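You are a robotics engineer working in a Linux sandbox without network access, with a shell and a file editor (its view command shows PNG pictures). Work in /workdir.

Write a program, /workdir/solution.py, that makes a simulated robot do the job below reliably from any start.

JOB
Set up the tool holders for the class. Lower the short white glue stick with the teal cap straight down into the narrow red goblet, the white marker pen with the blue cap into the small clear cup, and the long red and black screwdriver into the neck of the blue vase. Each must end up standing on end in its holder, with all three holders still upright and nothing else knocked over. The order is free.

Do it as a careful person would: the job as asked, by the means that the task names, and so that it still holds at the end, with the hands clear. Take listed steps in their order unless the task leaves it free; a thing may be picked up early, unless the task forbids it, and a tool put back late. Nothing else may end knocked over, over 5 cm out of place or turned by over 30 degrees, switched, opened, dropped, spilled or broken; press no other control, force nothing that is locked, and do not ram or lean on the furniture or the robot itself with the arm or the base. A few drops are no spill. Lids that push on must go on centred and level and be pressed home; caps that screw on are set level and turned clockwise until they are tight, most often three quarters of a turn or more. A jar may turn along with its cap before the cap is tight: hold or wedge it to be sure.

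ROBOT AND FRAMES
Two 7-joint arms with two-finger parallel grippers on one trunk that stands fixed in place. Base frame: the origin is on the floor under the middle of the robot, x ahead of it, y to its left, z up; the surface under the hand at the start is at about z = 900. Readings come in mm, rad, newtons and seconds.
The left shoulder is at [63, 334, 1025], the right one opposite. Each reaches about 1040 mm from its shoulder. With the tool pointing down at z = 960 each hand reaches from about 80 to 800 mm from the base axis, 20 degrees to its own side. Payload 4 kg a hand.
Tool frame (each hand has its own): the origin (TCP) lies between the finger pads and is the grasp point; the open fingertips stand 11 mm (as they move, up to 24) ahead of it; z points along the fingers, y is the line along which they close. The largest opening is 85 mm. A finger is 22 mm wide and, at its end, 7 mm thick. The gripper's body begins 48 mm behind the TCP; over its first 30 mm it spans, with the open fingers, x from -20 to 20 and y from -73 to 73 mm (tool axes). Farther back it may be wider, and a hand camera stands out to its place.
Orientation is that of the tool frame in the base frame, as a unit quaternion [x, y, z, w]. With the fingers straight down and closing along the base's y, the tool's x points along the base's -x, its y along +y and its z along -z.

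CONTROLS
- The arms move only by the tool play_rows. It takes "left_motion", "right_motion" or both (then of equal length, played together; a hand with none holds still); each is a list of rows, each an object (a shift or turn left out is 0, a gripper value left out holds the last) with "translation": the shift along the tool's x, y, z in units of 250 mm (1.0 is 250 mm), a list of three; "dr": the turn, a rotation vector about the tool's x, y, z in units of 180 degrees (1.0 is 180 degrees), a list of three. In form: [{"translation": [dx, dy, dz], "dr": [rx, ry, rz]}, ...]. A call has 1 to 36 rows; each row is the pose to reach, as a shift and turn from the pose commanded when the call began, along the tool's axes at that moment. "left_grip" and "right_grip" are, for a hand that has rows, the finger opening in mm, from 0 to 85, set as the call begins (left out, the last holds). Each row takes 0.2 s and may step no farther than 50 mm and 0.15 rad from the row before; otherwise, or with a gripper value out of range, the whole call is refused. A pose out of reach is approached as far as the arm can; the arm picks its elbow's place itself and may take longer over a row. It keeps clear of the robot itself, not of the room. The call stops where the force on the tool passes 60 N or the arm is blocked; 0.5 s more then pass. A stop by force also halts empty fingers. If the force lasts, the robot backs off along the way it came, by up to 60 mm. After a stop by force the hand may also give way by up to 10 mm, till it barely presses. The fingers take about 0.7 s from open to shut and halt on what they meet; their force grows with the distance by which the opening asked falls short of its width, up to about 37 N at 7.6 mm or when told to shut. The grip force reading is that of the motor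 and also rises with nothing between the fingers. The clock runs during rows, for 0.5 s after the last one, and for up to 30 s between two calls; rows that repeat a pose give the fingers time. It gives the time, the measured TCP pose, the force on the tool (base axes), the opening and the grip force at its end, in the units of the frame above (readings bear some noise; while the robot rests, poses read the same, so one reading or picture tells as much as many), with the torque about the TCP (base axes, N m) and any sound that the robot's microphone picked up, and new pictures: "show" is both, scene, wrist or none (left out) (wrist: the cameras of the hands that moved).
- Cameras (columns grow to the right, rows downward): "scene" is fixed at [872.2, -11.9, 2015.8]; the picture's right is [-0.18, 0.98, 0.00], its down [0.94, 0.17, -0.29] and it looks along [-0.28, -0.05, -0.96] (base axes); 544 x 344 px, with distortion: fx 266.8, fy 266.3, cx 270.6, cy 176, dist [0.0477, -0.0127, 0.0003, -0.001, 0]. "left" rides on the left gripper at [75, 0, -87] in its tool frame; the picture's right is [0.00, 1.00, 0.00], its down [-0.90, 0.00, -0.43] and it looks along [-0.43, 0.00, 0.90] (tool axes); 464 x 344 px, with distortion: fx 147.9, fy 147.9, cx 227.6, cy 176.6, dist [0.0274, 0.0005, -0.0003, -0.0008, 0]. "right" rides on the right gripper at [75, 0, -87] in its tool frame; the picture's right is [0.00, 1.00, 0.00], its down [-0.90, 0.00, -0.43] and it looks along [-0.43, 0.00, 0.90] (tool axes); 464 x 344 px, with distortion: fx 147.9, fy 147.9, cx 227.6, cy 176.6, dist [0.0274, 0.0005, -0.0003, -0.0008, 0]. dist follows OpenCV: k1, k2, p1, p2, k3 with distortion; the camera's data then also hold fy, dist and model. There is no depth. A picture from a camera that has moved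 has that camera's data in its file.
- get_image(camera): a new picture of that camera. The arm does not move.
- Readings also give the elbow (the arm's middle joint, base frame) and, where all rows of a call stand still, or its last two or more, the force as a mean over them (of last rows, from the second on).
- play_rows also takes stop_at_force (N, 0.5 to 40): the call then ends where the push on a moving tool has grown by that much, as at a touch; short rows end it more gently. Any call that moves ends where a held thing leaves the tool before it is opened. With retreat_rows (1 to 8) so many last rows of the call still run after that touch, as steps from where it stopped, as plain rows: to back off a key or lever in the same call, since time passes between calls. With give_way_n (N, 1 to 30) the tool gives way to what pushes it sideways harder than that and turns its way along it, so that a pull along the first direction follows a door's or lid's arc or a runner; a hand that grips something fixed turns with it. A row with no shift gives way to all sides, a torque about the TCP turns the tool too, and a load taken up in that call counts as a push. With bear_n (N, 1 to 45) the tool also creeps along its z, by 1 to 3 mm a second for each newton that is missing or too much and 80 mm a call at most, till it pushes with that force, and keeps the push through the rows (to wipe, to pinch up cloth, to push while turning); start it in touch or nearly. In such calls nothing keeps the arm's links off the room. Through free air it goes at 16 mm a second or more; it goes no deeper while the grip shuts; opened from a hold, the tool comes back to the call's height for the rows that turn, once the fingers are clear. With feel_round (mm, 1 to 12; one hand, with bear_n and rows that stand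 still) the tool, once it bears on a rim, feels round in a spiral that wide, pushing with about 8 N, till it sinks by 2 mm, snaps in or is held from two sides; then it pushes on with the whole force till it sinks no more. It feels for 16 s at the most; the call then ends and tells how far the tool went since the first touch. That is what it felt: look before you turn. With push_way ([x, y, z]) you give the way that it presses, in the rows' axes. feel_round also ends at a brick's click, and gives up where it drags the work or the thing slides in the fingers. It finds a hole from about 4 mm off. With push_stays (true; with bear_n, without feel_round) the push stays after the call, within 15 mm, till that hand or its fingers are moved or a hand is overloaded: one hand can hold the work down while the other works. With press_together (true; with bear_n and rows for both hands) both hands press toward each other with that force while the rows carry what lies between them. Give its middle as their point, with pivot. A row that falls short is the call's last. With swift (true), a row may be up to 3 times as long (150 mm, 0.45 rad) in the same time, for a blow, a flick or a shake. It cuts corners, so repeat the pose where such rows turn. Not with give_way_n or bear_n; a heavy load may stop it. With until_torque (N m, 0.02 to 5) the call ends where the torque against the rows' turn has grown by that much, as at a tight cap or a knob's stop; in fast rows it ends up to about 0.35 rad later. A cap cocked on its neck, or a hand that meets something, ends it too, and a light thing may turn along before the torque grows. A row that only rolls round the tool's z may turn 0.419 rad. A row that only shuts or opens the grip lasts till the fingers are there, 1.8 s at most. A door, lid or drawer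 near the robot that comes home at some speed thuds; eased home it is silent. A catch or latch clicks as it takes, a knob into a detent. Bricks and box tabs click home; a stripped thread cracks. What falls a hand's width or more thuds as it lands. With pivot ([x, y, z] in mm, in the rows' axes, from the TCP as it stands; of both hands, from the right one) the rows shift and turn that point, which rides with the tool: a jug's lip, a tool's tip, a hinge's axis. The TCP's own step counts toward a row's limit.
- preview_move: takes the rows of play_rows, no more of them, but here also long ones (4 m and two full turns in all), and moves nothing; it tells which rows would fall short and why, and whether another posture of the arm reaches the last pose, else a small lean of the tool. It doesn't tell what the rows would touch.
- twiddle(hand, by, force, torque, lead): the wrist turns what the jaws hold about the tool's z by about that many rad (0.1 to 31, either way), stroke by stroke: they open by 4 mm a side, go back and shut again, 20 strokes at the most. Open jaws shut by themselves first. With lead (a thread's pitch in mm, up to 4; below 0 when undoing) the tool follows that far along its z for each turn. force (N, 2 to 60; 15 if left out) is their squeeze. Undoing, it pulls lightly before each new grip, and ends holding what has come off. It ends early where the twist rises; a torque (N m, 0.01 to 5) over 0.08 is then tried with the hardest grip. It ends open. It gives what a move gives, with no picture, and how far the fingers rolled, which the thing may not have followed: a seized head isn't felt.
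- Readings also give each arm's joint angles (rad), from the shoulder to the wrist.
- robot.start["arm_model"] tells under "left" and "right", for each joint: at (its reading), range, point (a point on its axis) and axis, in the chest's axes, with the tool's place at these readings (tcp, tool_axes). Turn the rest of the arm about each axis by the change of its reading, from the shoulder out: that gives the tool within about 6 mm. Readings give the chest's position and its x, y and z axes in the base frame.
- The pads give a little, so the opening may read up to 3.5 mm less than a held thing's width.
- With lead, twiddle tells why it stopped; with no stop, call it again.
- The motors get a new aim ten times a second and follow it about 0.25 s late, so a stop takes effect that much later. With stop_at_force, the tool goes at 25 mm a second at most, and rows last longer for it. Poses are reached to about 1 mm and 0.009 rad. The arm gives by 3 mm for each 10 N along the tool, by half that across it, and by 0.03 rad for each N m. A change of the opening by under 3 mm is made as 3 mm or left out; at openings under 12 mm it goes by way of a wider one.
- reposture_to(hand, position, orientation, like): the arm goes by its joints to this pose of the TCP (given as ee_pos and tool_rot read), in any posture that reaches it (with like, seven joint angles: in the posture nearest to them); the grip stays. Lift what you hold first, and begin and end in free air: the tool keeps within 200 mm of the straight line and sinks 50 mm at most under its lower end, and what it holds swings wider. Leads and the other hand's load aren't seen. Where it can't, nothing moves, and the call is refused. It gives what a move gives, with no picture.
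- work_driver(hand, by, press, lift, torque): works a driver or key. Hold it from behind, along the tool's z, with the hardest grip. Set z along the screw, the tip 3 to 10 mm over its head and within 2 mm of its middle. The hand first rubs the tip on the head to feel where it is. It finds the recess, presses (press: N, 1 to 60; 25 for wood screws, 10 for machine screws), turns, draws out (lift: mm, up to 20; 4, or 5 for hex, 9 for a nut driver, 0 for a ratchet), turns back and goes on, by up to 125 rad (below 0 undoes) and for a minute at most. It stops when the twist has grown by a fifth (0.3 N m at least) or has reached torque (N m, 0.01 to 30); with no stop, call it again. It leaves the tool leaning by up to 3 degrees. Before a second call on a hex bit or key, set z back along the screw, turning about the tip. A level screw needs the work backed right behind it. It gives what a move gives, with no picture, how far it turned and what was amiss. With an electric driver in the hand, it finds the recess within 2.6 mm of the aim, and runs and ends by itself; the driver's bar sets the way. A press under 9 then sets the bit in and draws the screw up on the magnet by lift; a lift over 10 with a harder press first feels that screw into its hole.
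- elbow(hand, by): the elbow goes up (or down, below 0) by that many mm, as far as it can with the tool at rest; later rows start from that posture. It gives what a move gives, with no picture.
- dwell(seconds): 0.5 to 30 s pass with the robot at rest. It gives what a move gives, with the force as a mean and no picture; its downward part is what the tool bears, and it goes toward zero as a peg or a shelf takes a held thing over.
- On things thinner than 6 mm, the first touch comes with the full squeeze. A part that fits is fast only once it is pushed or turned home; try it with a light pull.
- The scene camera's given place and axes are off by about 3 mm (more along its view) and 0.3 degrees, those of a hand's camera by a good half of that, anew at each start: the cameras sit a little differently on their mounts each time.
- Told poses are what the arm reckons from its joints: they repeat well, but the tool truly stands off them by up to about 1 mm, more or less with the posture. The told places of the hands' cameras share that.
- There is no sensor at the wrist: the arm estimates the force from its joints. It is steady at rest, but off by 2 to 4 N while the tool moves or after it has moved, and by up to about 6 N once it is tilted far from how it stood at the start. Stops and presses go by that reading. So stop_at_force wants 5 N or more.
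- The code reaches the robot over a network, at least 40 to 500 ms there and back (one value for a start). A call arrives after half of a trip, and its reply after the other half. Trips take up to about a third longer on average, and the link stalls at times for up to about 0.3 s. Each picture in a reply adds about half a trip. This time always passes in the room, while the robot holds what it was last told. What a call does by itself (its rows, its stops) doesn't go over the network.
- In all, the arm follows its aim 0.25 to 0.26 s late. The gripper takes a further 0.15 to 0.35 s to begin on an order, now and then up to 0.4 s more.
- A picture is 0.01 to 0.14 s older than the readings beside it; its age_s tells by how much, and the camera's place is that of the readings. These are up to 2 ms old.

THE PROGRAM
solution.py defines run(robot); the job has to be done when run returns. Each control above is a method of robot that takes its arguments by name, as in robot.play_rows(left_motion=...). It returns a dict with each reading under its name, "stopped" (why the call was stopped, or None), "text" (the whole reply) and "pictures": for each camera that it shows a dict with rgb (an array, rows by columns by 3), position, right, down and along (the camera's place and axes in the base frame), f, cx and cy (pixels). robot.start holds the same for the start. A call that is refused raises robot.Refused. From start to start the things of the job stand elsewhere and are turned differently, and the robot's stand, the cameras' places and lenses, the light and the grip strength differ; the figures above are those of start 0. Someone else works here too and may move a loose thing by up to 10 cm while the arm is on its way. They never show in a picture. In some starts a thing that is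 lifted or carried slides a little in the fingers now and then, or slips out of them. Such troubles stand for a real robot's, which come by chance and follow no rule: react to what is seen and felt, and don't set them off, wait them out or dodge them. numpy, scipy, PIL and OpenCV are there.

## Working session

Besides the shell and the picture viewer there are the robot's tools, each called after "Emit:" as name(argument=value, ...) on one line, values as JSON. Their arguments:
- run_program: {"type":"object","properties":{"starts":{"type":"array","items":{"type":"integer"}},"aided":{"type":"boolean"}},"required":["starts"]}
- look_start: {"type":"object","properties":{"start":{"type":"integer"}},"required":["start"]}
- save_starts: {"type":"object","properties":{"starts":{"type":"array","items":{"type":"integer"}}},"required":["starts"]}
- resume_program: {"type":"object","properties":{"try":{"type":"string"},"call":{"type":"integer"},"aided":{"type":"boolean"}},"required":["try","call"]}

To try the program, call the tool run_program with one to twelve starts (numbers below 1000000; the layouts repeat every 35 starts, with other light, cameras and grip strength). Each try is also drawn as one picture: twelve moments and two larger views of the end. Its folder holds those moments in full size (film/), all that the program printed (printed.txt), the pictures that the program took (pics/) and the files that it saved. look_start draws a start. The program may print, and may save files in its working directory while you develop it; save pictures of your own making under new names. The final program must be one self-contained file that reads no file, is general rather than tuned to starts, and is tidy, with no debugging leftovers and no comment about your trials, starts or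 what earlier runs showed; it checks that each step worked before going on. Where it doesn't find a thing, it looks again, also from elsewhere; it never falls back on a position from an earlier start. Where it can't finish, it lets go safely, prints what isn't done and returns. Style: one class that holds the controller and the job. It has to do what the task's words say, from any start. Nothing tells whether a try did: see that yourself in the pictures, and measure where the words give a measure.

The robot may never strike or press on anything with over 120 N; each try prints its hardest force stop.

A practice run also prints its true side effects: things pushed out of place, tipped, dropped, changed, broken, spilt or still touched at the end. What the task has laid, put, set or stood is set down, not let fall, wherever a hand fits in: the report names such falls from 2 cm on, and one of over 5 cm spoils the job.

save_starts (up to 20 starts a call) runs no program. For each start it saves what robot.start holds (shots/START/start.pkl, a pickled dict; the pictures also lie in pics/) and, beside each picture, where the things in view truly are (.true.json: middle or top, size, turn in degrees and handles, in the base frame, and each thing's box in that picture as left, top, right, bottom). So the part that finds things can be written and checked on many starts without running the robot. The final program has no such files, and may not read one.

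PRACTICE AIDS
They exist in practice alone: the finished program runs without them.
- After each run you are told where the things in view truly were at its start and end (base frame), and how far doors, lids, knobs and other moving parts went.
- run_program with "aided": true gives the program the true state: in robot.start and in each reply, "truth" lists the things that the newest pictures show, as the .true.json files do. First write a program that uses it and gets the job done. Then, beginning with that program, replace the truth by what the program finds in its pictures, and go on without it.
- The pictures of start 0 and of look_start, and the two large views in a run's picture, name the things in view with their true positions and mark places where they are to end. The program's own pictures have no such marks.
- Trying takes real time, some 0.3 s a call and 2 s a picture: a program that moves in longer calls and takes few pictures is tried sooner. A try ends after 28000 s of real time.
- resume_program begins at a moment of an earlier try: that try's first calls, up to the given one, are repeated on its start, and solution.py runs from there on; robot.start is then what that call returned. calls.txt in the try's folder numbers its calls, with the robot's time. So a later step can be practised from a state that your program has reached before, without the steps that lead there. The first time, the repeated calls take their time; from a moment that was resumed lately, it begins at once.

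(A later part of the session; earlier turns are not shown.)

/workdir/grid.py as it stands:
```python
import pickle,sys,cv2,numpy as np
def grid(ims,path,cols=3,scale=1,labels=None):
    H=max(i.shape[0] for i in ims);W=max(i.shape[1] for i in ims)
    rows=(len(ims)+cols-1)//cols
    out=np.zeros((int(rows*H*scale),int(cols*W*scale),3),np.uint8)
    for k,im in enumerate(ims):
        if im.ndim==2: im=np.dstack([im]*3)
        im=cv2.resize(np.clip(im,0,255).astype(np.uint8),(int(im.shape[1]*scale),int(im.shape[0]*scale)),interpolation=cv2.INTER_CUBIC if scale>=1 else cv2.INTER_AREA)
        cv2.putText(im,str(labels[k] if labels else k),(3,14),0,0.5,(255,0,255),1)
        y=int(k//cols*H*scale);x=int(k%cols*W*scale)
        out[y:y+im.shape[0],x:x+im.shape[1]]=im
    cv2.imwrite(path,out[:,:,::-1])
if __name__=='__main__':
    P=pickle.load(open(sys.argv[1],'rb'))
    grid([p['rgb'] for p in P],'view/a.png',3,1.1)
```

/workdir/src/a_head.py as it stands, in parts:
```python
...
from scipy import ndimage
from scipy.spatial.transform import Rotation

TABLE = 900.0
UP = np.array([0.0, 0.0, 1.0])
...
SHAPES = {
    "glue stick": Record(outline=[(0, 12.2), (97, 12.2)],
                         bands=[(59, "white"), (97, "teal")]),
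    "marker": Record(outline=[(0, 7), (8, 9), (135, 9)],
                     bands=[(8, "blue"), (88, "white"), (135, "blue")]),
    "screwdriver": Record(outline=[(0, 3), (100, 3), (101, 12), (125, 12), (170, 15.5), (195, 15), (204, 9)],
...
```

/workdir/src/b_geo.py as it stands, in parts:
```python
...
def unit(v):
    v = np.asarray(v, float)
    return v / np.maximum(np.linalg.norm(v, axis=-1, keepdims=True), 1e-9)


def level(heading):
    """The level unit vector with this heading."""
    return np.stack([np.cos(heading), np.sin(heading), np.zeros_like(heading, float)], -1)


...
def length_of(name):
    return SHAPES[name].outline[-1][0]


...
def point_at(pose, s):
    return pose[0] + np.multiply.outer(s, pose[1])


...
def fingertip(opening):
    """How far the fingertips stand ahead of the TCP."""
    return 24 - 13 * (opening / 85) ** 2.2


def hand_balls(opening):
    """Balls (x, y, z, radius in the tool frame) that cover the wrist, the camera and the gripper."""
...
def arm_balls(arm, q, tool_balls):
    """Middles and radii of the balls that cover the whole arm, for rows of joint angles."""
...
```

Emit:
run_program(starts=[71,73,80,84,86,87,96,97,100,103], aided=true)

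```text
start 71: the program ran to its end; ended at 56 s after 26 calls; force stops 0; side effects: none; picture: runs/006_start71/film.png
truly, at the start (base frame, mm): marker pen middle [541.0, -52.0, 909.0], turned -144.0 degrees; rinsing cup middle [416.0, 71.0, 943.0], turned -40.0 degrees; glue stick middle [690.0, -78.0, 948.0], turned -115.0 degrees; faceted goblet middle [784.0, -70.0, 961.0], turned -173.0 degrees; cross screwdriver middle [378.0, -206.0, 915.0], turned 142.0 degrees; fluted vase middle [307.0, -430.0, 977.0], turned 56.0 degrees; cracked printed ball middle [488.0, 195.0, 917.0], turned 109.0 degrees; large printer power switch middle [420.0, 267.0, 926.0], slid to 0.0 (shut 0.0, open 9.0); small toad figurine middle [497.0, 156.0, 909.0], turned 26.0 degrees; gnome figurine middle [522.0, -205.0, 937.0], turned -105.0 degrees; print button middle [382.0, 303.0, 924.0], slid to -0.0 (shut 0.0, open 2.0); cracked beehive figurine middle [560.0, 100.0, 922.0], turned 52.0 degrees; owl figurine middle [518.0, -151.0, 930.0], turned -80.0 degrees; penguin figurine middle [519.0, -261.0, 927.0], turned -70.0 degrees; toad figurine middle [564.0, 167.0, 920.0], turned -105.0 degrees; yellow filament strand middle [642.0, 376.0, 1249.0]
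truly, at the end (base frame, mm): marker pen middle [541.0, -52.0, 909.0], turned -144.0 degrees; rinsing cup middle [416.0, 71.0, 943.0], turned -40.0 degrees; glue stick middle [690.0, -78.0, 948.0], turned -115.0 degrees; faceted goblet middle [784.0, -70.0, 961.0], turned -173.0 degrees; cross screwdriver middle [378.0, -206.0, 915.0], turned 142.0 degrees; fluted vase middle [307.0, -430.0, 977.0], turned 56.0 degrees; model dial middle [390.0, 476.0, 936.0], turned to 0.0 degrees (shut -45.0, open 45.0); large printer heat button middle [382.0, 331.0, 924.0], slid to -0.0 (shut 0.0, open 2.0); gold build plate middle [524.0, 393.0, 982.0], turned -90.0 degrees; print bed middle [525.0, 393.0, 975.0], slid to 0.0 (shut 0.0, open 210.0); large printer power switch middle [420.0, 267.0, 926.0], slid to 0.0 (shut 0.0, open 9.0); yellow filament strand middle [642.0, 376.0, 1249.0]; chick figurine middle [522.0, -370.0, 920.0], turned -60.0 degrees; sponge middle [550.0, -460.0, 916.0]; fox figurine middle [517.0, -321.0, 925.0], turned -100.0 degrees; print head middle [655.0, 400.0, 1054.0], slid to 0.0 (shut -110.0, open 115.0)
truly, parts that move: large printer power switch slides from 0 (shut) to 9 (open) mm: 0 at the start, 0 to 0 on the way, 0 at the end; print button slides from 0 (shut) to 2 (open) mm: -0 at the start, -0 to -0 on the way, -0 at the end; large printer heat button slides from 0 (shut) to 2 (open) mm: -0 at the start, -0 to -0 on the way, -0 at the end; model dial turns from -45 (shut) to 45 (open) degrees: 0 at the start, 0 to 0 on the way, 0 at the end; print bed slides from 0 (shut) to 210 (open) mm: 0 at the start, 0 to 0 on the way, 0 at the end; print head slides from -110 (shut) to 115 (open) mm: 0 at the start, 0 to 0 on the way, 0 at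 the end

start 73: the program ran to its end; ended at 66 s after 26 calls; force stops 0; side effects: none; picture: runs/006_start73/film.png
truly, at the start (base frame, mm): marker pen middle [728.0, -19.0, 909.0], turned 22.0 degrees; rinsing cup middle [391.0, -45.0, 943.0], turned 179.0 degrees; glue stick middle [738.0, 89.0, 948.0], turned -96.0 degrees; faceted goblet middle [859.0, 11.0, 961.0], turned -82.0 degrees; cross screwdriver middle [410.0, -110.0, 915.0], turned 0.0 degrees; fluted vase middle [376.0, -223.0, 977.0], turned -142.0 degrees; large printer power switch middle [470.0, 317.0, 926.0], slid to 0.0 (shut 0.0, open 9.0); gnome figurine middle [572.0, -155.0, 937.0], turned -105.0 degrees; cracked printed ball middle [538.0, 245.0, 917.0], turned 109.0 degrees; small toad figurine middle [547.0, 206.0, 909.0], turned 26.0 degrees; owl figurine middle [568.0, -101.0, 930.0], turned -80.0 degrees; penguin figurine middle [569.0, -211.0, 927.0], turned -70.0 degrees; fox figurine middle [567.0, -271.0, 925.0], turned -100.0 degrees; large printer heat button middle [432.0, 381.0, 924.0], slid to -0.0 (shut 0.0, open 2.0); cracked beehive figurine middle [610.0, 150.0, 922.0], turned 52.0 degrees; toad figurine middle [614.0, 217.0, 920.0], turned -105.0 degrees
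truly, at the end (base frame, mm): marker pen middle [728.0, -19.0, 909.0], turned 22.0 degrees; rinsing cup middle [391.0, -45.0, 943.0], turned 179.0 degrees; glue stick middle [738.0, 89.0, 948.0], turned -96.0 degrees; faceted goblet middle [859.0, 11.0, 961.0], turned -82.0 degrees; cross screwdriver middle [410.0, -110.0, 915.0], turned 0.0 degrees; fluted vase middle [376.0, -223.0, 977.0], turned -142.0 degrees; model dial middle [440.0, 526.0, 936.0], turned to 0.0 degrees (shut -45.0, open 45.0); large printer heat button middle [432.0, 381.0, 924.0], slid to -0.0 (shut 0.0, open 2.0); large printer power switch middle [470.0, 317.0, 926.0], slid to 0.0 (shut 0.0, open 9.0); gold build plate middle [574.0, 443.0, 982.0], turned -90.0 degrees; print bed middle [575.0, 443.0, 975.0], slid to 0.0 (shut 0.0, open 210.0)
truly, parts that move: large printer power switch slides from 0 (shut) to 9 (open) mm: 0 at the start, 0 to 0 on the way, 0 at the end; large printer heat button slides from 0 (shut) to 2 (open) mm: -0 at the start, -0 to -0 on the way, -0 at the end; print bed slides from 0 (shut) to 210 (open) mm: 0 at the start, 0 to 0 on the way, 0 at the end; print button slides from 0 (shut) to 2 (open) mm: -0 at the start, -0 to -0 on the way, -0 at the end; model dial turns from -45 (shut) to 45 (open) degrees: 0 at the start, 0 to 0 on the way, 0 at the end

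start 80: the program ran to its end; ended at 57 s after 26 calls; force stops 0; side effects: none; picture: runs/006_start80/film.png
truly, at the start (base frame, mm): marker pen middle [625.0, -15.0, 909.0], turned -57.0 degrees; rinsing cup middle [469.0, 53.0, 943.0], turned 170.0 degrees; glue stick middle [686.0, 311.0, 948.0], turned 138.0 degrees; faceted goblet middle [720.0, 394.0, 961.0], turned 148.0 degrees; cross screwdriver middle [511.0, -128.0, 915.0], turned -40.0 degrees; fluted vase middle [800.0, -227.0, 977.0], turned -82.0 degrees; large printer power switch middle [249.0, 345.0, 926.0], slid to 0.0 (shut 0.0, open 9.0); cracked printed ball middle [348.0, 342.0, 917.0], turned 154.0 degrees; small toad figurine middle [382.0, 321.0, 909.0], turned 71.0 degrees; print button middle [197.0, 343.0, 924.0], slid to -0.0 (shut 0.0, open 2.0); cracked beehive figurine middle [466.0, 326.0, 922.0], turned 97.0 degrees; large printer heat button middle [177.0, 363.0, 924.0], slid to -0.0 (shut 0.0, open 2.0); toad figurine middle [422.0, 376.0, 920.0], turned -60.0 degrees; gold build plate middle [233.0, 507.0, 982.0], turned -45.0 degrees; print bed middle [234.0, 508.0, 975.0], slid to 0.0 (shut 0.0, open 210.0); plastic squeegee middle [502.0, 446.0, 946.0], turned -45.0 degrees
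truly, at the end (base frame, mm): marker pen middle [625.0, -15.0, 909.0], turned -57.0 degrees; rinsing cup middle [469.0, 53.0, 943.0], turned 170.0 degrees; glue stick middle [686.0, 311.0, 948.0], turned 138.0 degrees; faceted goblet middle [720.0, 394.0, 961.0], turned 148.0 degrees; cross screwdriver middle [511.0, -128.0, 915.0], turned -40.0 degrees; fluted vase middle [800.0, -227.0, 977.0], turned -82.0 degrees; print head middle [321.0, 605.0, 1054.0], slid to 0.0 (shut -110.0, open 115.0); gold build plate middle [233.0, 507.0, 982.0], turned -45.0 degrees; print bed middle [234.0, 508.0, 975.0], slid to 0.0 (shut 0.0, open 210.0); large printer middle [292.0, 572.0, 1166.0], turned -45.0 degrees; printer gantry middle [304.0, 668.0, 1047.0], slid to -0.0 (shut 0.0, open 130.0); print head cable middle [322.0, 726.0, 1132.0]; large printer power switch middle [249.0, 345.0, 926.0], slid to 0.0 (shut 0.0, open 9.0); cracked printed ball middle [348.0, 342.0, 917.0], turned 154.0 degrees; model dial middle [80.0, 471.0, 936.0], turned to 0.0 degrees (shut -45.0, open 45.0); toad figurine middle [422.0, 376.0, 920.0], turned -60.0 degrees
truly, parts that move: large printer power switch slides from 0 (shut) to 9 (open) mm: 0 at the start, 0 to 0 on the way, 0 at the end; print button slides from 0 (shut) to 2 (open) mm: -0 at the start, -0 to -0 on the way, -0 at the end; large printer heat button slides from 0 (shut) to 2 (open) mm: -0 at the start, -0 to -0 on the way, -0 at the end; print bed slides from 0 (shut) to 210 (open) mm: 0 at the start, 0 to 0 on the way, 0 at the end; print head slides from -110 (shut) to 115 (open) mm: 0 at the start, 0 to 0 on the way, 0 at the end; printer gantry slides from 0 (shut) to 130 (open) mm: -0 at the start, -0 to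 -0 on the way, -0 at the end; model dial turns from -45 (shut) to 45 (open) degrees: 0 at the start, 0 to 0 on the way, 0 at the end

start 84: the program ran to its end; ended at 62 s after 26 calls; force stops 0; side effects: none; picture: runs/006_start84/film.png
truly, at the start (base frame, mm): marker pen middle [374.0, -57.0, 909.0], turned -8.0 degrees; rinsing cup middle [489.0, 129.0, 943.0], turned 79.0 degrees; glue stick middle [502.0, -38.0, 948.0], turned 11.0 degrees; faceted goblet middle [944.0, 22.0, 961.0], turned 84.0 degrees; cross screwdriver middle [378.0, -144.0, 915.0], turned 2.0 degrees; fluted vase middle [441.0, -533.0, 977.0], turned 96.0 degrees; gnome figurine middle [572.0, -155.0, 937.0], turned -105.0 degrees; small toad figurine middle [547.0, 206.0, 909.0], turned 26.0 degrees; owl figurine middle [568.0, -101.0, 930.0], turned -80.0 degrees; penguin figurine middle [569.0, -211.0, 927.0], turned -70.0 degrees; cracked printed ball middle [538.0, 245.0, 917.0], turned 109.0 degrees; cracked beehive figurine middle [610.0, 150.0, 922.0], turned 52.0 degrees; fox figurine middle [567.0, -271.0, 925.0], turned -100.0 degrees; large printer power switch middle [470.0, 317.0, 926.0], slid to 0.0 (shut 0.0, open 9.0); chick figurine middle [572.0, -320.0, 920.0], turned -60.0 degrees; toad figurine middle [614.0, 217.0, 920.0], turned -105.0 degrees
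truly, at the end (base frame, mm): marker pen middle [374.0, -57.0, 909.0], turned -8.0 degrees; rinsing cup middle [489.0, 129.0, 943.0], turned 79.0 degrees; glue stick middle [502.0, -38.0, 948.0], turned 11.0 degrees; faceted goblet middle [944.0, 22.0, 961.0], turned 84.0 degrees; cross screwdriver middle [378.0, -144.0, 915.0], turned 2.0 degrees; fluted vase middle [441.0, -533.0, 977.0], turned 96.0 degrees; model dial middle [440.0, 526.0, 936.0], turned to 0.0 degrees (shut -45.0, open 45.0); large printer heat button middle [432.0, 381.0, 924.0], slid to -0.0 (shut 0.0, open 2.0); large printer power switch middle [470.0, 317.0, 926.0], slid to 0.0 (shut 0.0, open 9.0); gold build plate middle [574.0, 443.0, 982.0], turned -90.0 degrees; print bed middle [575.0, 443.0, 975.0], slid to 0.0 (shut 0.0, open 210.0)
truly, parts that move: large printer power switch slides from 0 (shut) to 9 (open) mm: 0 at the start, 0 to 0 on the way, 0 at the end; large printer heat button slides from 0 (shut) to 2 (open) mm: -0 at the start, -0 to -0 on the way, -0 at the end; model dial turns from -45 (shut) to 45 (open) degrees: 0 at the start, 0 to 0 on the way, 0 at the end; print bed slides from 0 (shut) to 210 (open) mm: 0 at the start, 0 to 0 on the way, 0 at the end

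start 86: the program ran to its end; ended at 72 s after 26 calls; force stops 0; side effects: none; picture: runs/006_start86/film.png
truly, at the start (base frame, mm): marker pen middle [389.0, -78.0, 909.0], turned -100.0 degrees; rinsing cup middle [492.0, 129.0, 943.0], turned -81.0 degrees; glue stick middle [711.0, -58.0, 948.0], turned 97.0 degrees; faceted goblet middle [922.0, 160.0, 961.0], turned 33.0 degrees; cross screwdriver middle [313.0, -109.0, 915.0], turned 87.0 degrees; fluted vase middle [355.0, -490.0, 977.0], turned 25.0 degrees; large printer power switch middle [470.0, 317.0, 926.0], slid to 0.0 (shut 0.0, open 9.0); cracked printed ball middle [538.0, 245.0, 917.0], turned 109.0 degrees; small toad figurine middle [547.0, 206.0, 909.0], turned 26.0 degrees; cracked beehive figurine middle [610.0, 150.0, 922.0], turned 52.0 degrees; gnome figurine middle [572.0, -155.0, 937.0], turned -105.0 degrees; penguin figurine middle [569.0, -211.0, 927.0], turned -70.0 degrees; fox figurine middle [567.0, -271.0, 925.0], turned -100.0 degrees; large printer heat button middle [432.0, 381.0, 924.0], slid to -0.0 (shut 0.0, open 2.0); toad figurine middle [614.0, 217.0, 920.0], turned -105.0 degrees; owl figurine middle [568.0, -101.0, 930.0], turned -80.0 degrees
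truly, at the end (base frame, mm): marker pen middle [389.0, -78.0, 909.0], turned -100.0 degrees; rinsing cup middle [492.0, 129.0, 943.0], turned -81.0 degrees; glue stick middle [711.0, -58.0, 948.0], turned 97.0 degrees; faceted goblet middle [922.0, 160.0, 961.0], turned 33.0 degrees; cross screwdriver middle [313.0, -109.0, 915.0], turned 87.0 degrees; fluted vase middle [355.0, -490.0, 977.0], turned 25.0 degrees; model dial middle [440.0, 526.0, 936.0], turned to 0.0 degrees (shut -45.0, open 45.0); large printer heat button middle [432.0, 381.0, 924.0], slid to -0.0 (shut 0.0, open 2.0); print button middle [432.0, 353.0, 924.0], slid to -0.0 (shut 0.0, open 2.0); large printer power switch middle [470.0, 317.0, 926.0], slid to 0.0 (shut 0.0, open 9.0); gold build plate middle [574.0, 443.0, 982.0], turned -90.0 degrees; print bed middle [575.0, 443.0, 975.0], slid to 0.0 (shut 0.0, open 210.0)
truly, parts that move: large printer power switch slides from 0 (shut) to 9 (open) mm: 0 at the start, 0 to 0 on the way, 0 at the end; large printer heat button slides from 0 (shut) to 2 (open) mm: -0 at the start, -0 to -0 on the way, -0 at the end; print bed slides from 0 (shut) to 210 (open) mm: 0 at the start, 0 to 0 on the way, 0 at the end; print head slides from -110 (shut) to 115 (open) mm: 0 at the start, 0 to 0 on the way, 0 at the end; print button slides from 0 (shut) to 2 (open) mm: -0 at the start, -0 to -0 on the way, -0 at the end; model dial turns from -45 (shut) to 45 (open) degrees: 0 at the start, 0 to 0 on the way, 0 at the end

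start 87: the program ran to its end; ended at 63 s after 26 calls; force stops 0; side effects: none; picture: runs/006_start87/film.png
truly, at the start (base frame, mm): marker pen middle [423.0, 134.0, 909.0], turned -91.0 degrees; rinsing cup middle [461.0, -9.0, 943.0], turned 112.0 degrees; glue stick middle [869.0, -137.0, 948.0], turned 91.0 degrees; faceted goblet middle [784.0, 47.0, 961.0], turned -160.0 degrees; cross screwdriver middle [397.0, -283.0, 915.0], turned 116.0 degrees; fluted vase middle [416.0, -516.0, 977.0], turned -10.0 degrees; owl figurine middle [568.0, -101.0, 930.0], turned -80.0 degrees; small toad figurine middle [547.0, 206.0, 909.0], turned 26.0 degrees; cracked printed ball middle [538.0, 245.0, 917.0], turned 109.0 degrees; cracked beehive figurine middle [610.0, 150.0, 922.0], turned 52.0 degrees; gnome figurine middle [572.0, -155.0, 937.0], turned -105.0 degrees; large printer power switch middle [470.0, 317.0, 926.0], slid to 0.0 (shut 0.0, open 9.0); penguin figurine middle [569.0, -211.0, 927.0], turned -70.0 degrees; fox figurine middle [567.0, -271.0, 925.0], turned -100.0 degrees; chick figurine middle [572.0, -320.0, 920.0], turned -60.0 degrees; toad figurine middle [614.0, 217.0, 920.0], turned -105.0 degrees
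truly, at the end (base frame, mm): marker pen middle [423.0, 134.0, 909.0], turned -91.0 degrees; rinsing cup middle [461.0, -9.0, 943.0], turned 112.0 degrees; glue stick middle [869.0, -137.0, 948.0], turned 91.0 degrees; faceted goblet middle [784.0, 47.0, 961.0], turned -160.0 degrees; cross screwdriver middle [397.0, -283.0, 915.0], turned 116.0 degrees; fluted vase middle [416.0, -516.0, 977.0], turned -10.0 degrees; model dial middle [440.0, 526.0, 936.0], turned to 0.0 degrees (shut -45.0, open 45.0); large printer heat button middle [432.0, 381.0, 924.0], slid to -0.0 (shut 0.0, open 2.0); large printer power switch middle [470.0, 317.0, 926.0], slid to 0.0 (shut 0.0, open 9.0); gold build plate middle [574.0, 443.0, 982.0], turned -90.0 degrees; print bed middle [575.0, 443.0, 975.0], slid to 0.0 (shut 0.0, open 210.0)
truly, parts that move: large printer power switch slides from 0 (shut) to 9 (open) mm: 0 at the start, 0 to 0 on the way, 0 at the end; large printer heat button slides from 0 (shut) to 2 (open) mm: -0 at the start, -0 to -0 on the way, -0 at the end; print bed slides from 0 (shut) to 210 (open) mm: 0 at the start, 0 to 0 on the way, 0 at the end; model dial turns from -45 (shut) to 45 (open) degrees: 0 at the start, 0 to 0 on the way, 0 at the end; print head slides from -110 (shut) to 115 (open) mm: 0 at the start, 0 to 0 on the way, 0 at the end; print button slides from 0 (shut) to 2 (open) mm: -0 at the start, -0 to -0 on the way, -0 at the end

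start 96: the program ran to its end; ended at 69 s after 26 calls; force stops 0; side effects: none; picture: runs/006_start96/film.png
truly, at the start (base frame, mm): marker pen middle [540.0, 69.0, 909.0], turned -79.0 degrees; rinsing cup middle [435.0, -18.0, 943.0], turned 11.0 degrees; glue stick middle [789.0, -26.0, 948.0], turned 155.0 degrees; faceted goblet middle [912.0, -25.0, 929.0], turned 66.0 degrees; cross screwdriver middle [403.0, -167.0, 915.0], turned -15.0 degrees; fluted vase middle [340.0, -447.0, 977.0], turned -143.0 degrees; small toad figurine middle [547.0, 206.0, 909.0], turned 26.0 degrees; cracked printed ball middle [538.0, 245.0, 917.0], turned 109.0 degrees; owl figurine middle [568.0, -101.0, 930.0], turned -80.0 degrees; cracked beehive figurine middle [610.0, 150.0, 922.0], turned 52.0 degrees; gnome figurine middle [572.0, -155.0, 937.0], turned -105.0 degrees; large printer power switch middle [470.0, 317.0, 926.0], slid to 0.0 (shut 0.0, open 9.0); penguin figurine middle [569.0, -211.0, 927.0], turned -70.0 degrees; fox figurine middle [567.0, -271.0, 925.0], turned -100.0 degrees; chick figurine middle [572.0, -320.0, 920.0], turned -60.0 degrees; toad figurine middle [614.0, 217.0, 920.0], turned -105.0 degrees
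truly, at the end (base frame, mm): marker pen middle [540.0, 69.0, 909.0], turned -79.0 degrees; rinsing cup middle [435.0, -18.0, 943.0], turned 11.0 degrees; glue stick middle [789.0, -26.0, 948.0], turned 155.0 degrees; faceted goblet middle [912.0, -25.0, 929.0], turned 66.0 degrees; cross screwdriver middle [403.0, -167.0, 915.0], turned -15.0 degrees; fluted vase middle [340.0, -447.0, 977.0], turned -143.0 degrees; model dial middle [440.0, 526.0, 936.0], turned to 0.0 degrees (shut -45.0, open 45.0); large printer heat button middle [432.0, 381.0, 924.0], slid to -0.0 (shut 0.0, open 2.0); print button middle [432.0, 353.0, 924.0], slid to -0.0 (shut 0.0, open 2.0); large printer power switch middle [470.0, 317.0, 926.0], slid to 0.0 (shut 0.0, open 9.0); gold build plate middle [574.0, 443.0, 982.0], turned -90.0 degrees; print bed middle [575.0, 443.0, 975.0], slid to 0.0 (shut 0.0, open 210.0); yellow filament strand middle [692.0, 427.0, 1249.0]
truly, parts that move: large printer power switch slides from 0 (shut) to 9 (open) mm: 0 at the start, 0 to 0 on the way, 0 at the end; large printer heat button slides from 0 (shut) to 2 (open) mm: -0 at the start, -0 to -0 on the way, -0 at the end; print bed slides from 0 (shut) to 210 (open) mm: 0 at the start, 0 to 0 on the way, 0 at the end; print button slides from 0 (shut) to 2 (open) mm: -0 at the start, -0 to -0 on the way, -0 at the end; model dial turns from -45 (shut) to 45 (open) degrees: 0 at the start, 0 to 0 on the way, 0 at the end

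start 97: the program ran to its end; ended at 63 s after 22 calls; force stops 0; side effects: none; picture: runs/006_start97/film.png
truly, at the start (base frame, mm): marker pen middle [394.0, 207.0, 909.0], turned -120.0 degrees; rinsing cup middle [265.0, 441.0, 943.0], turned -97.0 degrees; glue stick middle [500.0, 525.0, 948.0], turned -108.0 degrees; faceted goblet middle [537.0, 799.0, 961.0], turned -71.0 degrees; cross screwdriver middle [339.0, 272.0, 915.0], turned 35.0 degrees; fluted vase middle [696.0, -47.0, 977.0], turned -73.0 degrees; owl figurine middle [508.0, 366.0, 930.0], turned -35.0 degrees; gnome figurine middle [549.0, 330.0, 937.0], turned -60.0 degrees; cracked beehive figurine middle [360.0, 573.0, 922.0], turned 97.0 degrees; small toad figurine middle [276.0, 568.0, 909.0], turned 71.0 degrees; cracked printed ball middle [242.0, 589.0, 917.0], turned 154.0 degrees; penguin figurine middle [587.0, 288.0, 927.0], turned -25.0 degrees; toad figurine middle [316.0, 623.0, 920.0], turned -60.0 degrees; plywood tile middle [440.0, 575.0, 902.0], turned -45.0 degrees; large printer power switch middle [143.0, 592.0, 926.0], slid to 0.0 (shut 0.0, open 9.0)
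truly, at the end (base frame, mm): marker pen middle [394.0, 207.0, 909.0], turned -120.0 degrees; rinsing cup middle [265.0, 441.0, 943.0], turned -97.0 degrees; glue stick middle [500.0, 525.0, 948.0], turned -108.0 degrees; faceted goblet middle [537.0, 799.0, 961.0], turned -71.0 degrees; cross screwdriver middle [339.0, 272.0, 915.0], turned 35.0 degrees; fluted vase middle [696.0, -47.0, 977.0], turned -73.0 degrees; small toad figurine middle [276.0, 568.0, 909.0], turned 71.0 degrees; cracked printed ball middle [242.0, 589.0, 917.0], turned 154.0 degrees; cracked beehive figurine middle [360.0, 573.0, 922.0], turned 97.0 degrees; toad figurine middle [316.0, 623.0, 920.0], turned -60.0 degrees; plywood tile middle [440.0, 575.0, 902.0], turned -45.0 degrees; plastic squeegee middle [396.0, 694.0, 946.0], turned -45.0 degrees; owl figurine middle [508.0, 366.0, 930.0], turned -35.0 degrees; gold build plate middle [127.0, 754.0, 982.0], turned -45.0 degrees; print bed middle [128.0, 755.0, 975.0], slid to 0.0 (shut 0.0, open 210.0); printed block middle [434.0, 694.0, 925.0], turned -45.0 degrees
truly, parts that move: large printer power switch slides from 0 (shut) to 9 (open) mm: 0 at the start, 0 to 0 on the way, 0 at the end; print bed slides from 0 (shut) to 210 (open) mm: 0 at the start, 0 to 0 on the way, 0 at the end

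start 100: the program ran to its end; ended at 57 s after 26 calls; force stops 0; side effects: none; picture: runs/006_start100/film.png
truly, at the start (base frame, mm): marker pen middle [475.0, 54.0, 909.0], turned -18.0 degrees; rinsing cup middle [452.0, 211.0, 943.0], turned -28.0 degrees; glue stick middle [737.0, 180.0, 948.0], turned 157.0 degrees; faceted goblet middle [922.0, 134.0, 961.0], turned -95.0 degrees; cross screwdriver middle [363.0, -87.0, 915.0], turned -149.0 degrees; fluted vase middle [429.0, -359.0, 977.0], turned 4.0 degrees; gnome figurine middle [572.0, -105.0, 937.0], turned -105.0 degrees; large printer power switch middle [470.0, 367.0, 926.0], slid to 0.0 (shut 0.0, open 9.0); penguin figurine middle [569.0, -161.0, 927.0], turned -70.0 degrees; owl figurine middle [568.0, -51.0, 930.0], turned -80.0 degrees; fox figurine middle [567.0, -221.0, 925.0], turned -100.0 degrees; cracked printed ball middle [538.0, 295.0, 917.0], turned 109.0 degrees; large printer heat button middle [432.0, 431.0, 924.0], slid to -0.0 (shut 0.0, open 2.0); small toad figurine middle [547.0, 256.0, 909.0], turned 26.0 degrees; chick figurine middle [572.0, -270.0, 920.0], turned -60.0 degrees; cracked beehive figurine middle [610.0, 200.0, 922.0], turned 52.0 degrees
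truly, at the end (base frame, mm): marker pen middle [475.0, 54.0, 909.0], turned -18.0 degrees; rinsing cup middle [452.0, 211.0, 943.0], turned -28.0 degrees; glue stick middle [737.0, 180.0, 948.0], turned 157.0 degrees; faceted goblet middle [922.0, 134.0, 961.0], turned -95.0 degrees; cross screwdriver middle [363.0, -87.0, 915.0], turned -149.0 degrees; fluted vase middle [429.0, -359.0, 977.0], turned 4.0 degrees; large printer heat button middle [432.0, 431.0, 924.0], slid to -0.0 (shut 0.0, open 2.0); model dial middle [440.0, 576.0, 936.0], turned to 0.0 degrees (shut -45.0, open 45.0); large printer power switch middle [470.0, 367.0, 926.0], slid to 0.0 (shut 0.0, open 9.0); gold build plate middle [574.0, 493.0, 982.0], turned -90.0 degrees; print bed middle [575.0, 493.0, 975.0], slid to 0.0 (shut 0.0, open 210.0); yellow filament strand middle [692.0, 476.0, 1249.0]; cracked printed ball middle [538.0, 295.0, 917.0], turned 109.0 degrees
truly, parts that move: large printer power switch slides from 0 (shut) to 9 (open) mm: 0 at the start, 0 to 0 on the way, 0 at the end; large printer heat button slides from 0 (shut) to 2 (open) mm: -0 at the start, -0 to -0 on the way, -0 at the end; print bed slides from 0 (shut) to 210 (open) mm: 0 at the start, 0 to 0 on the way, 0 at the end; print button slides from 0 (shut) to 2 (open) mm: -0 at the start, -0 to -0 on the way, -0 at the end; model dial turns from -45 (shut) to 45 (open) degrees: 0 at the start, 0 to 0 on the way, 0 at the end

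start 103: the program ran to its end; ended at 64 s after 26 calls; force stops 0; side effects: none; picture: runs/006_start103/film.png
truly, at the start (base frame, mm): marker pen middle [471.0, -22.0, 909.0], turned -135.0 degrees; rinsing cup middle [620.0, -6.0, 943.0], turned 98.0 degrees; glue stick middle [779.0, 24.0, 948.0], turned -29.0 degrees; faceted goblet middle [915.0, 176.0, 961.0], turned -18.0 degrees; cross screwdriver middle [335.0, -235.0, 915.0], turned -93.0 degrees; fluted vase middle [464.0, -452.0, 977.0], turned 87.0 degrees; gnome figurine middle [572.0, -155.0, 937.0], turned -105.0 degrees; penguin figurine middle [569.0, -211.0, 927.0], turned -70.0 degrees; small toad figurine middle [547.0, 206.0, 909.0], turned 26.0 degrees; large printer power switch middle [470.0, 317.0, 926.0], slid to 0.0 (shut 0.0, open 9.0); cracked printed ball middle [538.0, 245.0, 917.0], turned 109.0 degrees; fox figurine middle [567.0, -271.0, 925.0], turned -100.0 degrees; owl figurine middle [568.0, -101.0, 930.0], turned -80.0 degrees; cracked beehive figurine middle [610.0, 150.0, 922.0], turned 52.0 degrees; chick figurine middle [572.0, -320.0, 920.0], turned -60.0 degrees; toad figurine middle [614.0, 217.0, 920.0], turned -105.0 degrees
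truly, at the end (base frame, mm): marker pen middle [471.0, -22.0, 909.0], turned -135.0 degrees; rinsing cup middle [620.0, -6.0, 943.0], turned 98.0 degrees; glue stick middle [779.0, 24.0, 948.0], turned -29.0 degrees; faceted goblet middle [915.0, 176.0, 961.0], turned -18.0 degrees; cross screwdriver middle [335.0, -235.0, 915.0], turned -93.0 degrees; fluted vase middle [464.0, -452.0, 977.0], turned 87.0 degrees; model dial middle [440.0, 526.0, 936.0], turned to 0.0 degrees (shut -45.0, open 45.0); large printer heat button middle [432.0, 381.0, 924.0], slid to -0.0 (shut 0.0, open 2.0); large printer power switch middle [470.0, 317.0, 926.0], slid to 0.0 (shut 0.0, open 9.0); gold build plate middle [574.0, 443.0, 982.0], turned -90.0 degrees; print bed middle [575.0, 443.0, 975.0], slid to 0.0 (shut 0.0, open 210.0)
truly, parts that move: large printer power switch slides from 0 (shut) to 9 (open) mm: 0 at the start, 0 to 0 on the way, 0 at the end; large printer heat button slides from 0 (shut) to 2 (open) mm: -0 at the start, -0 to -0 on the way, -0 at the end; print bed slides from 0 (shut) to 210 (open) mm: 0 at the start, 0 to 0 on the way, 0 at the end; print head slides from -110 (shut) to 115 (open) mm: 0 at the start, 0 to 0 on the way, 0 at the end; print button slides from 0 (shut) to 2 (open) mm: -0 at the start, -0 to -0 on the way, -0 at the end; model dial turns from -45 (shut) to 45 (open) degrees: 0 at the start, 0 to 0 on the way, 0 at the end
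```

```bash
cd /workdir && python3 - <<'E'
s=open('/workdir/src/b_geo.py').read()
s=s.replace("    return 24 - 13 * (opening / 85) ** 2.2\n","    return np.sqrt(57.5 ** 2 - (opening / 2 - 5.5) ** 2) - 33\n")
open('/workdir/src/b_geo.py','w').write(s)
E
cat > src/c_view.py <<'E'


# ---------------------------------------------------------------- pictures

def project(view, points):
    """Pixel (column, row) and depth of points."""
    seen = (points - view.eye) @ view.matrix.T
    return seen[..., :2] / np.maximum(seen[..., 2:], 1), seen[..., 2]


def rays(view):
    """The step along each pixel's line of sight for 1 mm of depth."""
    rows, columns = np.indices(view.valid.shape)
    return np.dstack([columns, rows, np.ones_like(rows)]) @ np.linalg.inv(view.matrix).T


def sample(image, pixels):
    """Interpolated values of the image at the pixels, 0 outside of it."""
    flat = pixels.reshape(-1, 2)
    padded = np.zeros((len(flat) // 1024 + 1, 1024, 2), np.float32)
    padded.reshape(-1, 2)[:len(flat)] = np.clip(flat, -9, 9999)
    values = cv2.remap(image, padded, None, cv2.INTER_LINEAR)
    return values.reshape(-1, *image.shape[2:])[:len(flat)].reshape(pixels.shape[:-1] + image.shape[2:])


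def cover(mask, view, corners):
    """Marks in the mask the pixels that the convex hull of the corners takes up."""
    pixels, depth = project(view, corners)
    if (depth > 5).sum() > 2:
        hull = cv2.convexHull(np.round(np.clip(pixels[depth > 5], -9999, 9999) * 8).astype(np.int32))
        cv2.fillConvexPoly(mask, hull, 1, shift=3)


def gripper_parts(opening):
    """Corners, in the tool frame, of the convex parts of the gripper that its own camera sees."""
    half, tip = opening / 2, fingertip(opening)
    slabs = [(11, [(half, tip), (half + 8, tip), (half + 10, tip - 38), (half, tip - 38)]),
             (13.5, [(half + 2, tip - 50), (half + 6, tip - 22), (half + 14, tip - 22), (half + 31, tip - 48)]),
             (19.5, [(half + 2, tip - 43), (half + 8, tip - 38), (half + 14, tip - 46), (20, -84), (7, -78)]),
             (13.5, [(half + 19, tip - 50), (half + 26, tip - 44), (half + 33, tip - 50), (68, -88), (50, -88)]),
             (21, [(0, -65), (22, -65), (30, -90), (0, -90)]),
             (37, [(0, -78), (12, -78), (30, -110), (0, -110)])]
    return [np.array([(x, side * y, z) for x in (-wide, wide) for y, z in outline])
            for wide, outline in slabs for side in (1, -1)]


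def make_view(picture, in_the_way):
    """The picture without distortion, with its colours told against those of the wooden bench.

    in_the_way lists convex parts of the robot; the pixels that they hide are not valid.
    """
    inner = np.array([[picture["f"], 0, picture["cx"]], [0, picture["fy"], picture["cy"]], [0, 0, 1]])
    axes = np.linalg.svd([picture["right"], picture["down"], picture["along"]])
    height, width = picture["rgb"].shape[:2]
    maps = cv2.initUndistortRectifyMap(inner, np.array(picture["dist"], float), None, inner, (width, height),
                                       cv2.CV_32FC1)
    rgb = np.clip(cv2.remap(picture["rgb"].astype(np.float32), *maps, cv2.INTER_CUBIC,
                            borderMode=cv2.BORDER_REPLICATE), 0, 255)
    view = Record(eye=np.array(picture["position"], float), matrix=inner @ axes[0] @ axes[2], focal=picture["f"],
                  rgb=rgb)
    hidden = np.zeros((height, width), np.uint8)
    for corners in in_the_way:
        cover(hidden, view, corners)
    inside = (maps[0] > 1) & (maps[0] < width - 2) & (maps[1] > 1) & (maps[1] < height - 2)
    view.valid = (inside & (cv2.dilate(hidden, np.ones((5, 5), np.uint8)) == 0)).astype(np.float32)

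    red, green, blue = cv2.split(np.log(cv2.GaussianBlur(rgb, (0, 0), 0.6) + 12))
    tone = np.dstack([red - green, blue - green, np.maximum(np.maximum(red, green), blue)])
    wooden = (view.valid > 0) & (abs(tone[..., 0] - 0.3) < 0.2) & (abs(tone[..., 1] + 0.6) < 0.3) & (green > 4.2)
    view.wood = np.median(tone[wooden], 0) if wooden.sum() > 500 else np.float32([0.3, -0.6, 5.3])
    view.tone = tone - view.wood
    return view


def robot_parts(arms, reading, camera):
    """The convex parts of the robot that may hide things from this camera."""
    spokes = unit([(x, y, z) for x in (-1, 0, 1) for y in (-1, 0, 1) for z in (-1, 0, 1)])
    parts = []
    for hand, arm in arms.items():
        opening = reading[hand + "_width"]
        tool_balls = hand_balls(opening)[:0 if hand == camera else None]
        middles, radii = arm_balls(arm, reading[hand + "_joint angles"], tool_balls)
        parts += [middle + radius * spokes for middle, radius in zip(middles[0], radii)]
        if hand == camera:
            turn = Rotation.from_quat(reading[hand + "_tool_rot"])
            parts += [turn.apply(part) + reading[hand + "_ee_pos"] for part in gripper_parts(opening)]
    return parts
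E
cat > dev.py <<'E'
import glob,pickle,time,sys,os
for f in sorted(glob.glob('/workdir/src/[a-y]_*.py')): exec(compile(open(f).read(),f,'exec'))
from grid import grid
NAMES={'glue stick':'glue stick','marker':'marker pen','screwdriver':'cross screwdriver','goblet':'faceted goblet','cup':'rinsing cup','vase':'fluted vase'}
def true_pose(name,T):
    t=T.get(NAMES[name])
    if t is None: return None
    c=np.array(t['centre']);L=length_of(name)
    if name=='marker' and t['tilt']==0: u=level(np.radians(t['yaw']))
    elif name=='screwdriver': u=unit(np.array(t['handles'][0])-c) if t['tilt'] else -level(np.radians(t['yaw']))
    elif t['tilt']==0: u=UP
    elif t['tilt']==180: u=-UP
    else: return None
    if abs(u[2])==1 and t['foot_top_z'][0]==900: c[2]=900+L/2
    return c-u*L/2,u
def load(run):
    D=pickle.load(open(f'{run}/pics.pkl','rb'))
    V=[make_view(p,robot_parts(D['arms'],p['state'],p['cam'])) for p in D['pics']]
    for v,p in zip(V,D['pics']): v.cam=p['cam']
    return V,D['truth']
SURV=sorted(glob.glob('/workdir/runs/00[56]_*'))
E
python3 - <<'E'
from dev import *
import collections
C=collections.defaultdict(list);W=[]
for run in SURV:
    V,T=load(run)
    for v in V:
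        W.append(v.wood)
        for n in NAMES:
            p=true_pose(n,T)
            if p is None: continue
            s0=0
            for s1,c in SHAPES[n].bands:
                if s1-s0>12:
                    px,d=project(v,point_at(p,s0+(s1-s0)*np.array([.35,.5,.65])))
                    if sample(v.valid,px).min()>0.99 and d[0]/v.focal<3.5 and (n!='glue stick' or abs(unit(v.eye-p[0])[2])<0.85): C[n,c]+=list(sample(v.tone,px))
                s0=s1
print('wood',np.percentile(W,[2,50,98],axis=0).T.round(2).tolist())
for k,x in C.items(): print(k,len(x),np.percentile(np.array(x,float),[4,25,50,75,96],axis=0).T.round(2).tolist())
grid([V[i].rgb*(0.5+0.5*V[i].valid[...,None])+(1-V[i].valid[...,None])*[0,60,60] for i in(0,1,3)],'view/a.png',3,1)
E
```

```text
wood [[0.25, 0.32, 0.38], [-0.66, -0.61, -0.54], [5.01, 5.26, 5.47]]
('glue stick', 'teal') 330 [[-1.04, -0.96, -0.9, -0.86, -0.76], [0.35, 0.42, 0.46, 0.49, 0.56], [-0.82, -0.63, -0.49, -0.31, -0.2]]
('screwdriver', 'steel') 300 [[-0.2, -0.12, -0.07, -0.03, 0.04], [0.06, 0.19, 0.28, 0.35, 0.46], [-1.45, -0.29, -0.18, -0.1, 0.03]]
('screwdriver', 'coral') 561 [[-0.16, 0.39, 0.49, 0.54, 0.62], [0.23, 0.36, 0.4, 0.44, 0.5], [-1.39, -0.27, -0.06, 0.03, 0.16]]
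('screwdriver', 'black') 270 [[-0.22, -0.18, -0.16, -0.13, -0.1], [0.36, 0.39, 0.42, 0.44, 0.48], [-1.24, -0.99, -0.9, -0.82, -0.7]]
('marker', 'blue') 342 [[-0.55, -0.5, -0.47, -0.42, -0.22], [0.57, 0.9, 0.95, 0.98, 1.03], [-1.0, -0.6, -0.41, -0.25, -0.11]]
('cup', 'clear') 309 [[-0.2, -0.07, -0.05, -0.02, 0.0], [0.09, 0.17, 0.2, 0.25, 0.47], [-1.25, -0.26, -0.14, -0.06, 0.05]]
('vase', 'navy') 318 [[-0.68, -0.62, -0.57, -0.47, -0.3], [0.94, 1.54, 1.62, 1.67, 1.74], [-2.1, -0.85, -0.66, -0.44, -0.28]]
('marker', 'white') 318 [[-0.29, -0.26, -0.24, -0.22, -0.16], [0.4, 0.47, 0.51, 0.53, 0.57], [-1.04, 0.05, 0.14, 0.21, 0.31]]
('glue stick', 'white') 333 [[-0.34, -0.27, -0.23, -0.19, -0.15], [0.32, 0.37, 0.42, 0.47, 0.54], [-0.29, -0.04, 0.07, 0.18, 0.31]]
('goblet', 'red') 186 [[1.06, 1.65, 1.8, 1.87, 1.93], [-0.13, 0.07, 0.13, 0.2, 0.45], [-1.0, -0.18, -0.05, 0.07, 0.16]]
```

View /workdir/view/a.png

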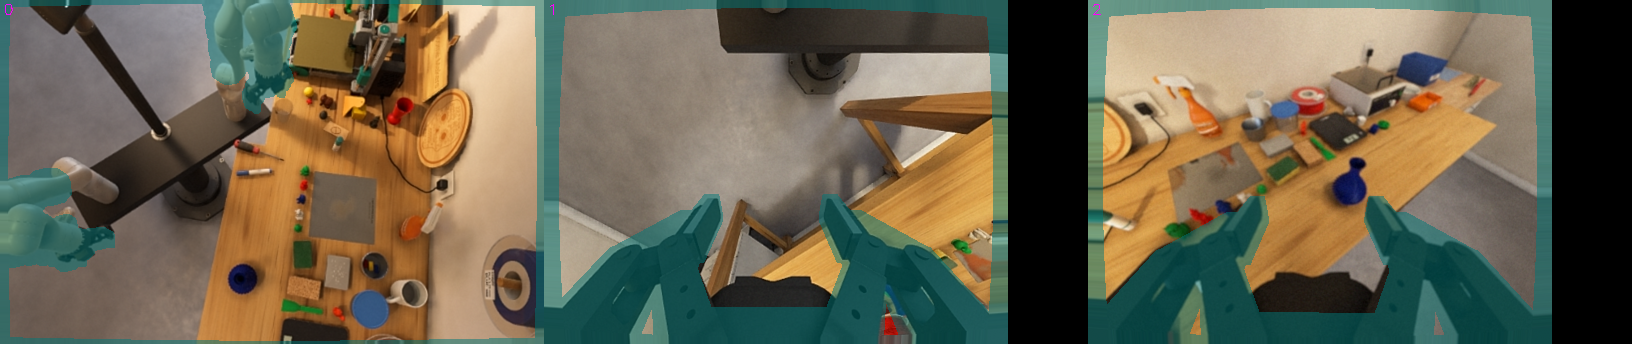

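```bash
cd /workdir && python3 - <<'E'
s=open('/workdir/src/c_view.py').read()
s=s.replace("(37, [(0, -78), (12, -78), (30, -110), (0, -110)])]","(37, [(0, -62), (9, -62), (17, -72), (30, -110), (0, -110)])]")
s=s.replace("(19.5, [(half + 2, tip - 43), (half + 8, tip - 38), (half + 14, tip - 46), (20, -84), (7, -78)])","(19.5, [(half + 1, tip - 42), (half + 8, tip - 38), (half + 14, tip - 46), (20, -84), (5, -76)])")
open('/workdir/src/c_view.py','w').write(s)
E
cat > src/e_stereo.py <<'E'


# ---------------------------------------------------------------- what stands on the bench

def depth_map(view, others):
    """Depth of the pixels that show something standing above the bench, 0 elsewhere."""
    size = view.valid.shape[::-1]
    back = np.linalg.inv(view.matrix)

    def mismatch(normal, distance):
        costs = []
        for other in others:
            warp = other.matrix @ (np.eye(3) + np.outer(view.eye - other.eye, normal) / distance) @ back
            moved = cv2.warpPerspective(other.detail, warp, size, flags=cv2.INTER_LINEAR | cv2.WARP_INVERSE_MAP)
            cost = cv2.transform(cv2.absdiff(moved, view.detail), np.float32([[1, 1, 1, 4]]))
            costs.append(cv2.blur(np.minimum(cost, 1.5), (7, 7)))
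        best, second = costs[0], np.full_like(costs[0], 1.5)
        for cost in costs[1:]:
            best, second = np.minimum(best, cost), np.minimum(second, np.maximum(best, cost))
        return (best + second) / 2

    nearness = np.linspace(1 / 1600, 1 / 150, 110)
    costs = np.array([mismatch(view.matrix[2], 1 / near) for near in nearness])
    best = np.clip(costs.argmin(0), 1, len(nearness) - 2)
    before, cost, after = (np.take_along_axis(costs, best[None] + step, 0)[0] for step in (-1, 0, 1))
    between = np.clip((before - after) / (2 * (before + after - 2 * cost) + 1e-6), -0.5, 0.5)
    depth = 1 / np.interp(best + between, np.arange(len(nearness)), nearness)
    texture = cv2.blur(np.minimum(abs(view.detail[..., :3]).sum(2), 1.5), (7, 7))
    sure = (cost < 0.55 * texture) & (texture > 0.3) & (cost < 0.75 * mismatch(UP, TABLE - view.eye[2]))
    return np.where(sure & view.edges, depth, 0).astype(np.float32)


def standing_points(views):
    """Points on the edges of what stands on the bench, each confirmed from another place."""
    for view in views:
        smooth = cv2.GaussianBlur(view.rgb, (0, 0), 0.8) / np.exp(view.wood[2])
        detail = smooth - cv2.GaussianBlur(smooth, (0, 0), 3)
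        detail /= np.sqrt(cv2.GaussianBlur((detail ** 2).sum(2), (0, 0), 3) + 0.05 ** 2)[..., None]
        view.detail = np.dstack([detail, cv2.erode(view.valid, np.ones((5, 5)))])
        slope = np.sqrt(sum((cv2.Sobel(smooth, -1, *way) ** 2).sum(2) for way in ((1, 0), (0, 1))))
        view.edges = (slope > 0.2) & (slope > 0.7 * cv2.dilate(slope, np.ones((3, 3)))) & (view.detail[..., 3] > 0)
    depths = []
    for view in views:
        apart = [np.linalg.norm(other.eye - view.eye) for other in views]
        others = [views[i] for i in np.argsort(apart) if 30 < apart[i] < 320][:4]
        depths.append(depth_map(view, others) if len(others) > 1 else np.zeros_like(view.valid))
    found = []
    for view, depth in zip(views, depths):
        points = view.eye + rays(view)[depth > 0] * depth[depth > 0, None]
        points = points[points[:, 2] > TABLE + 12]
        votes = np.zeros(len(points))
        for other, its_depth in zip(views, depths):
            pixels, expected = project(other, points)
            votes += abs(sample(its_depth, pixels.round()) - expected) < 0.02 * expected
        found.append(points[votes >= 2])
    points = np.concatenate(found)
    return points[cKDTree(points).query(points, [14])[0][:, 0] < 16]
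E
sed -i 's/^from scipy.spatial.transform import Rotation/from scipy.spatial import cKDTree\nfrom scipy.spatial.transform import Rotation/' src/a_head.py
cat >> dev.py <<'E'
def topview(P,V,lo=(100,-700),hi=(1200,1000),res=2.5):
    X,Y=np.meshgrid(np.arange(hi[0],lo[0],-res),np.arange(hi[1],lo[1],-res),indexing='ij')
    im=sample(V.rgb,project(V,np.dstack([X,Y,X*0+900]))[0]).mean(2,keepdims=True).repeat(3,2)*0.7
    P=P[np.argsort(P[:,2])]
    col=cv2.applyColorMap((np.sqrt(np.clip((P[:,2]-900)/400,0,1))*255).astype(np.uint8)[:,None],cv2.COLORMAP_JET)[:,0,::-1]
    for p,c in zip(P,col): cv2.circle(im,(int((hi[1]-p[1])/res),int((hi[0]-p[0])/res)),1,c.tolist(),-1)
    return im
E
python3 - <<'E'
from dev import *
ims=[]
for run in ['runs/005_start9','runs/006_start71','runs/006_start100','runs/006_start80']:
    V,T=load(run);t=time.time()
    P=standing_points([v for v in V[3:] if v.cam!='scene']);print(len(P),time.time()-t)
    ims.append(topview(P,V[-1],res=2.2))
grid(ims,'view/a.png',2)
E
```

```text
25626 7.814018964767456
44302 9.57354187965393
39907 9.821890592575073
43112 9.638832807540894
```

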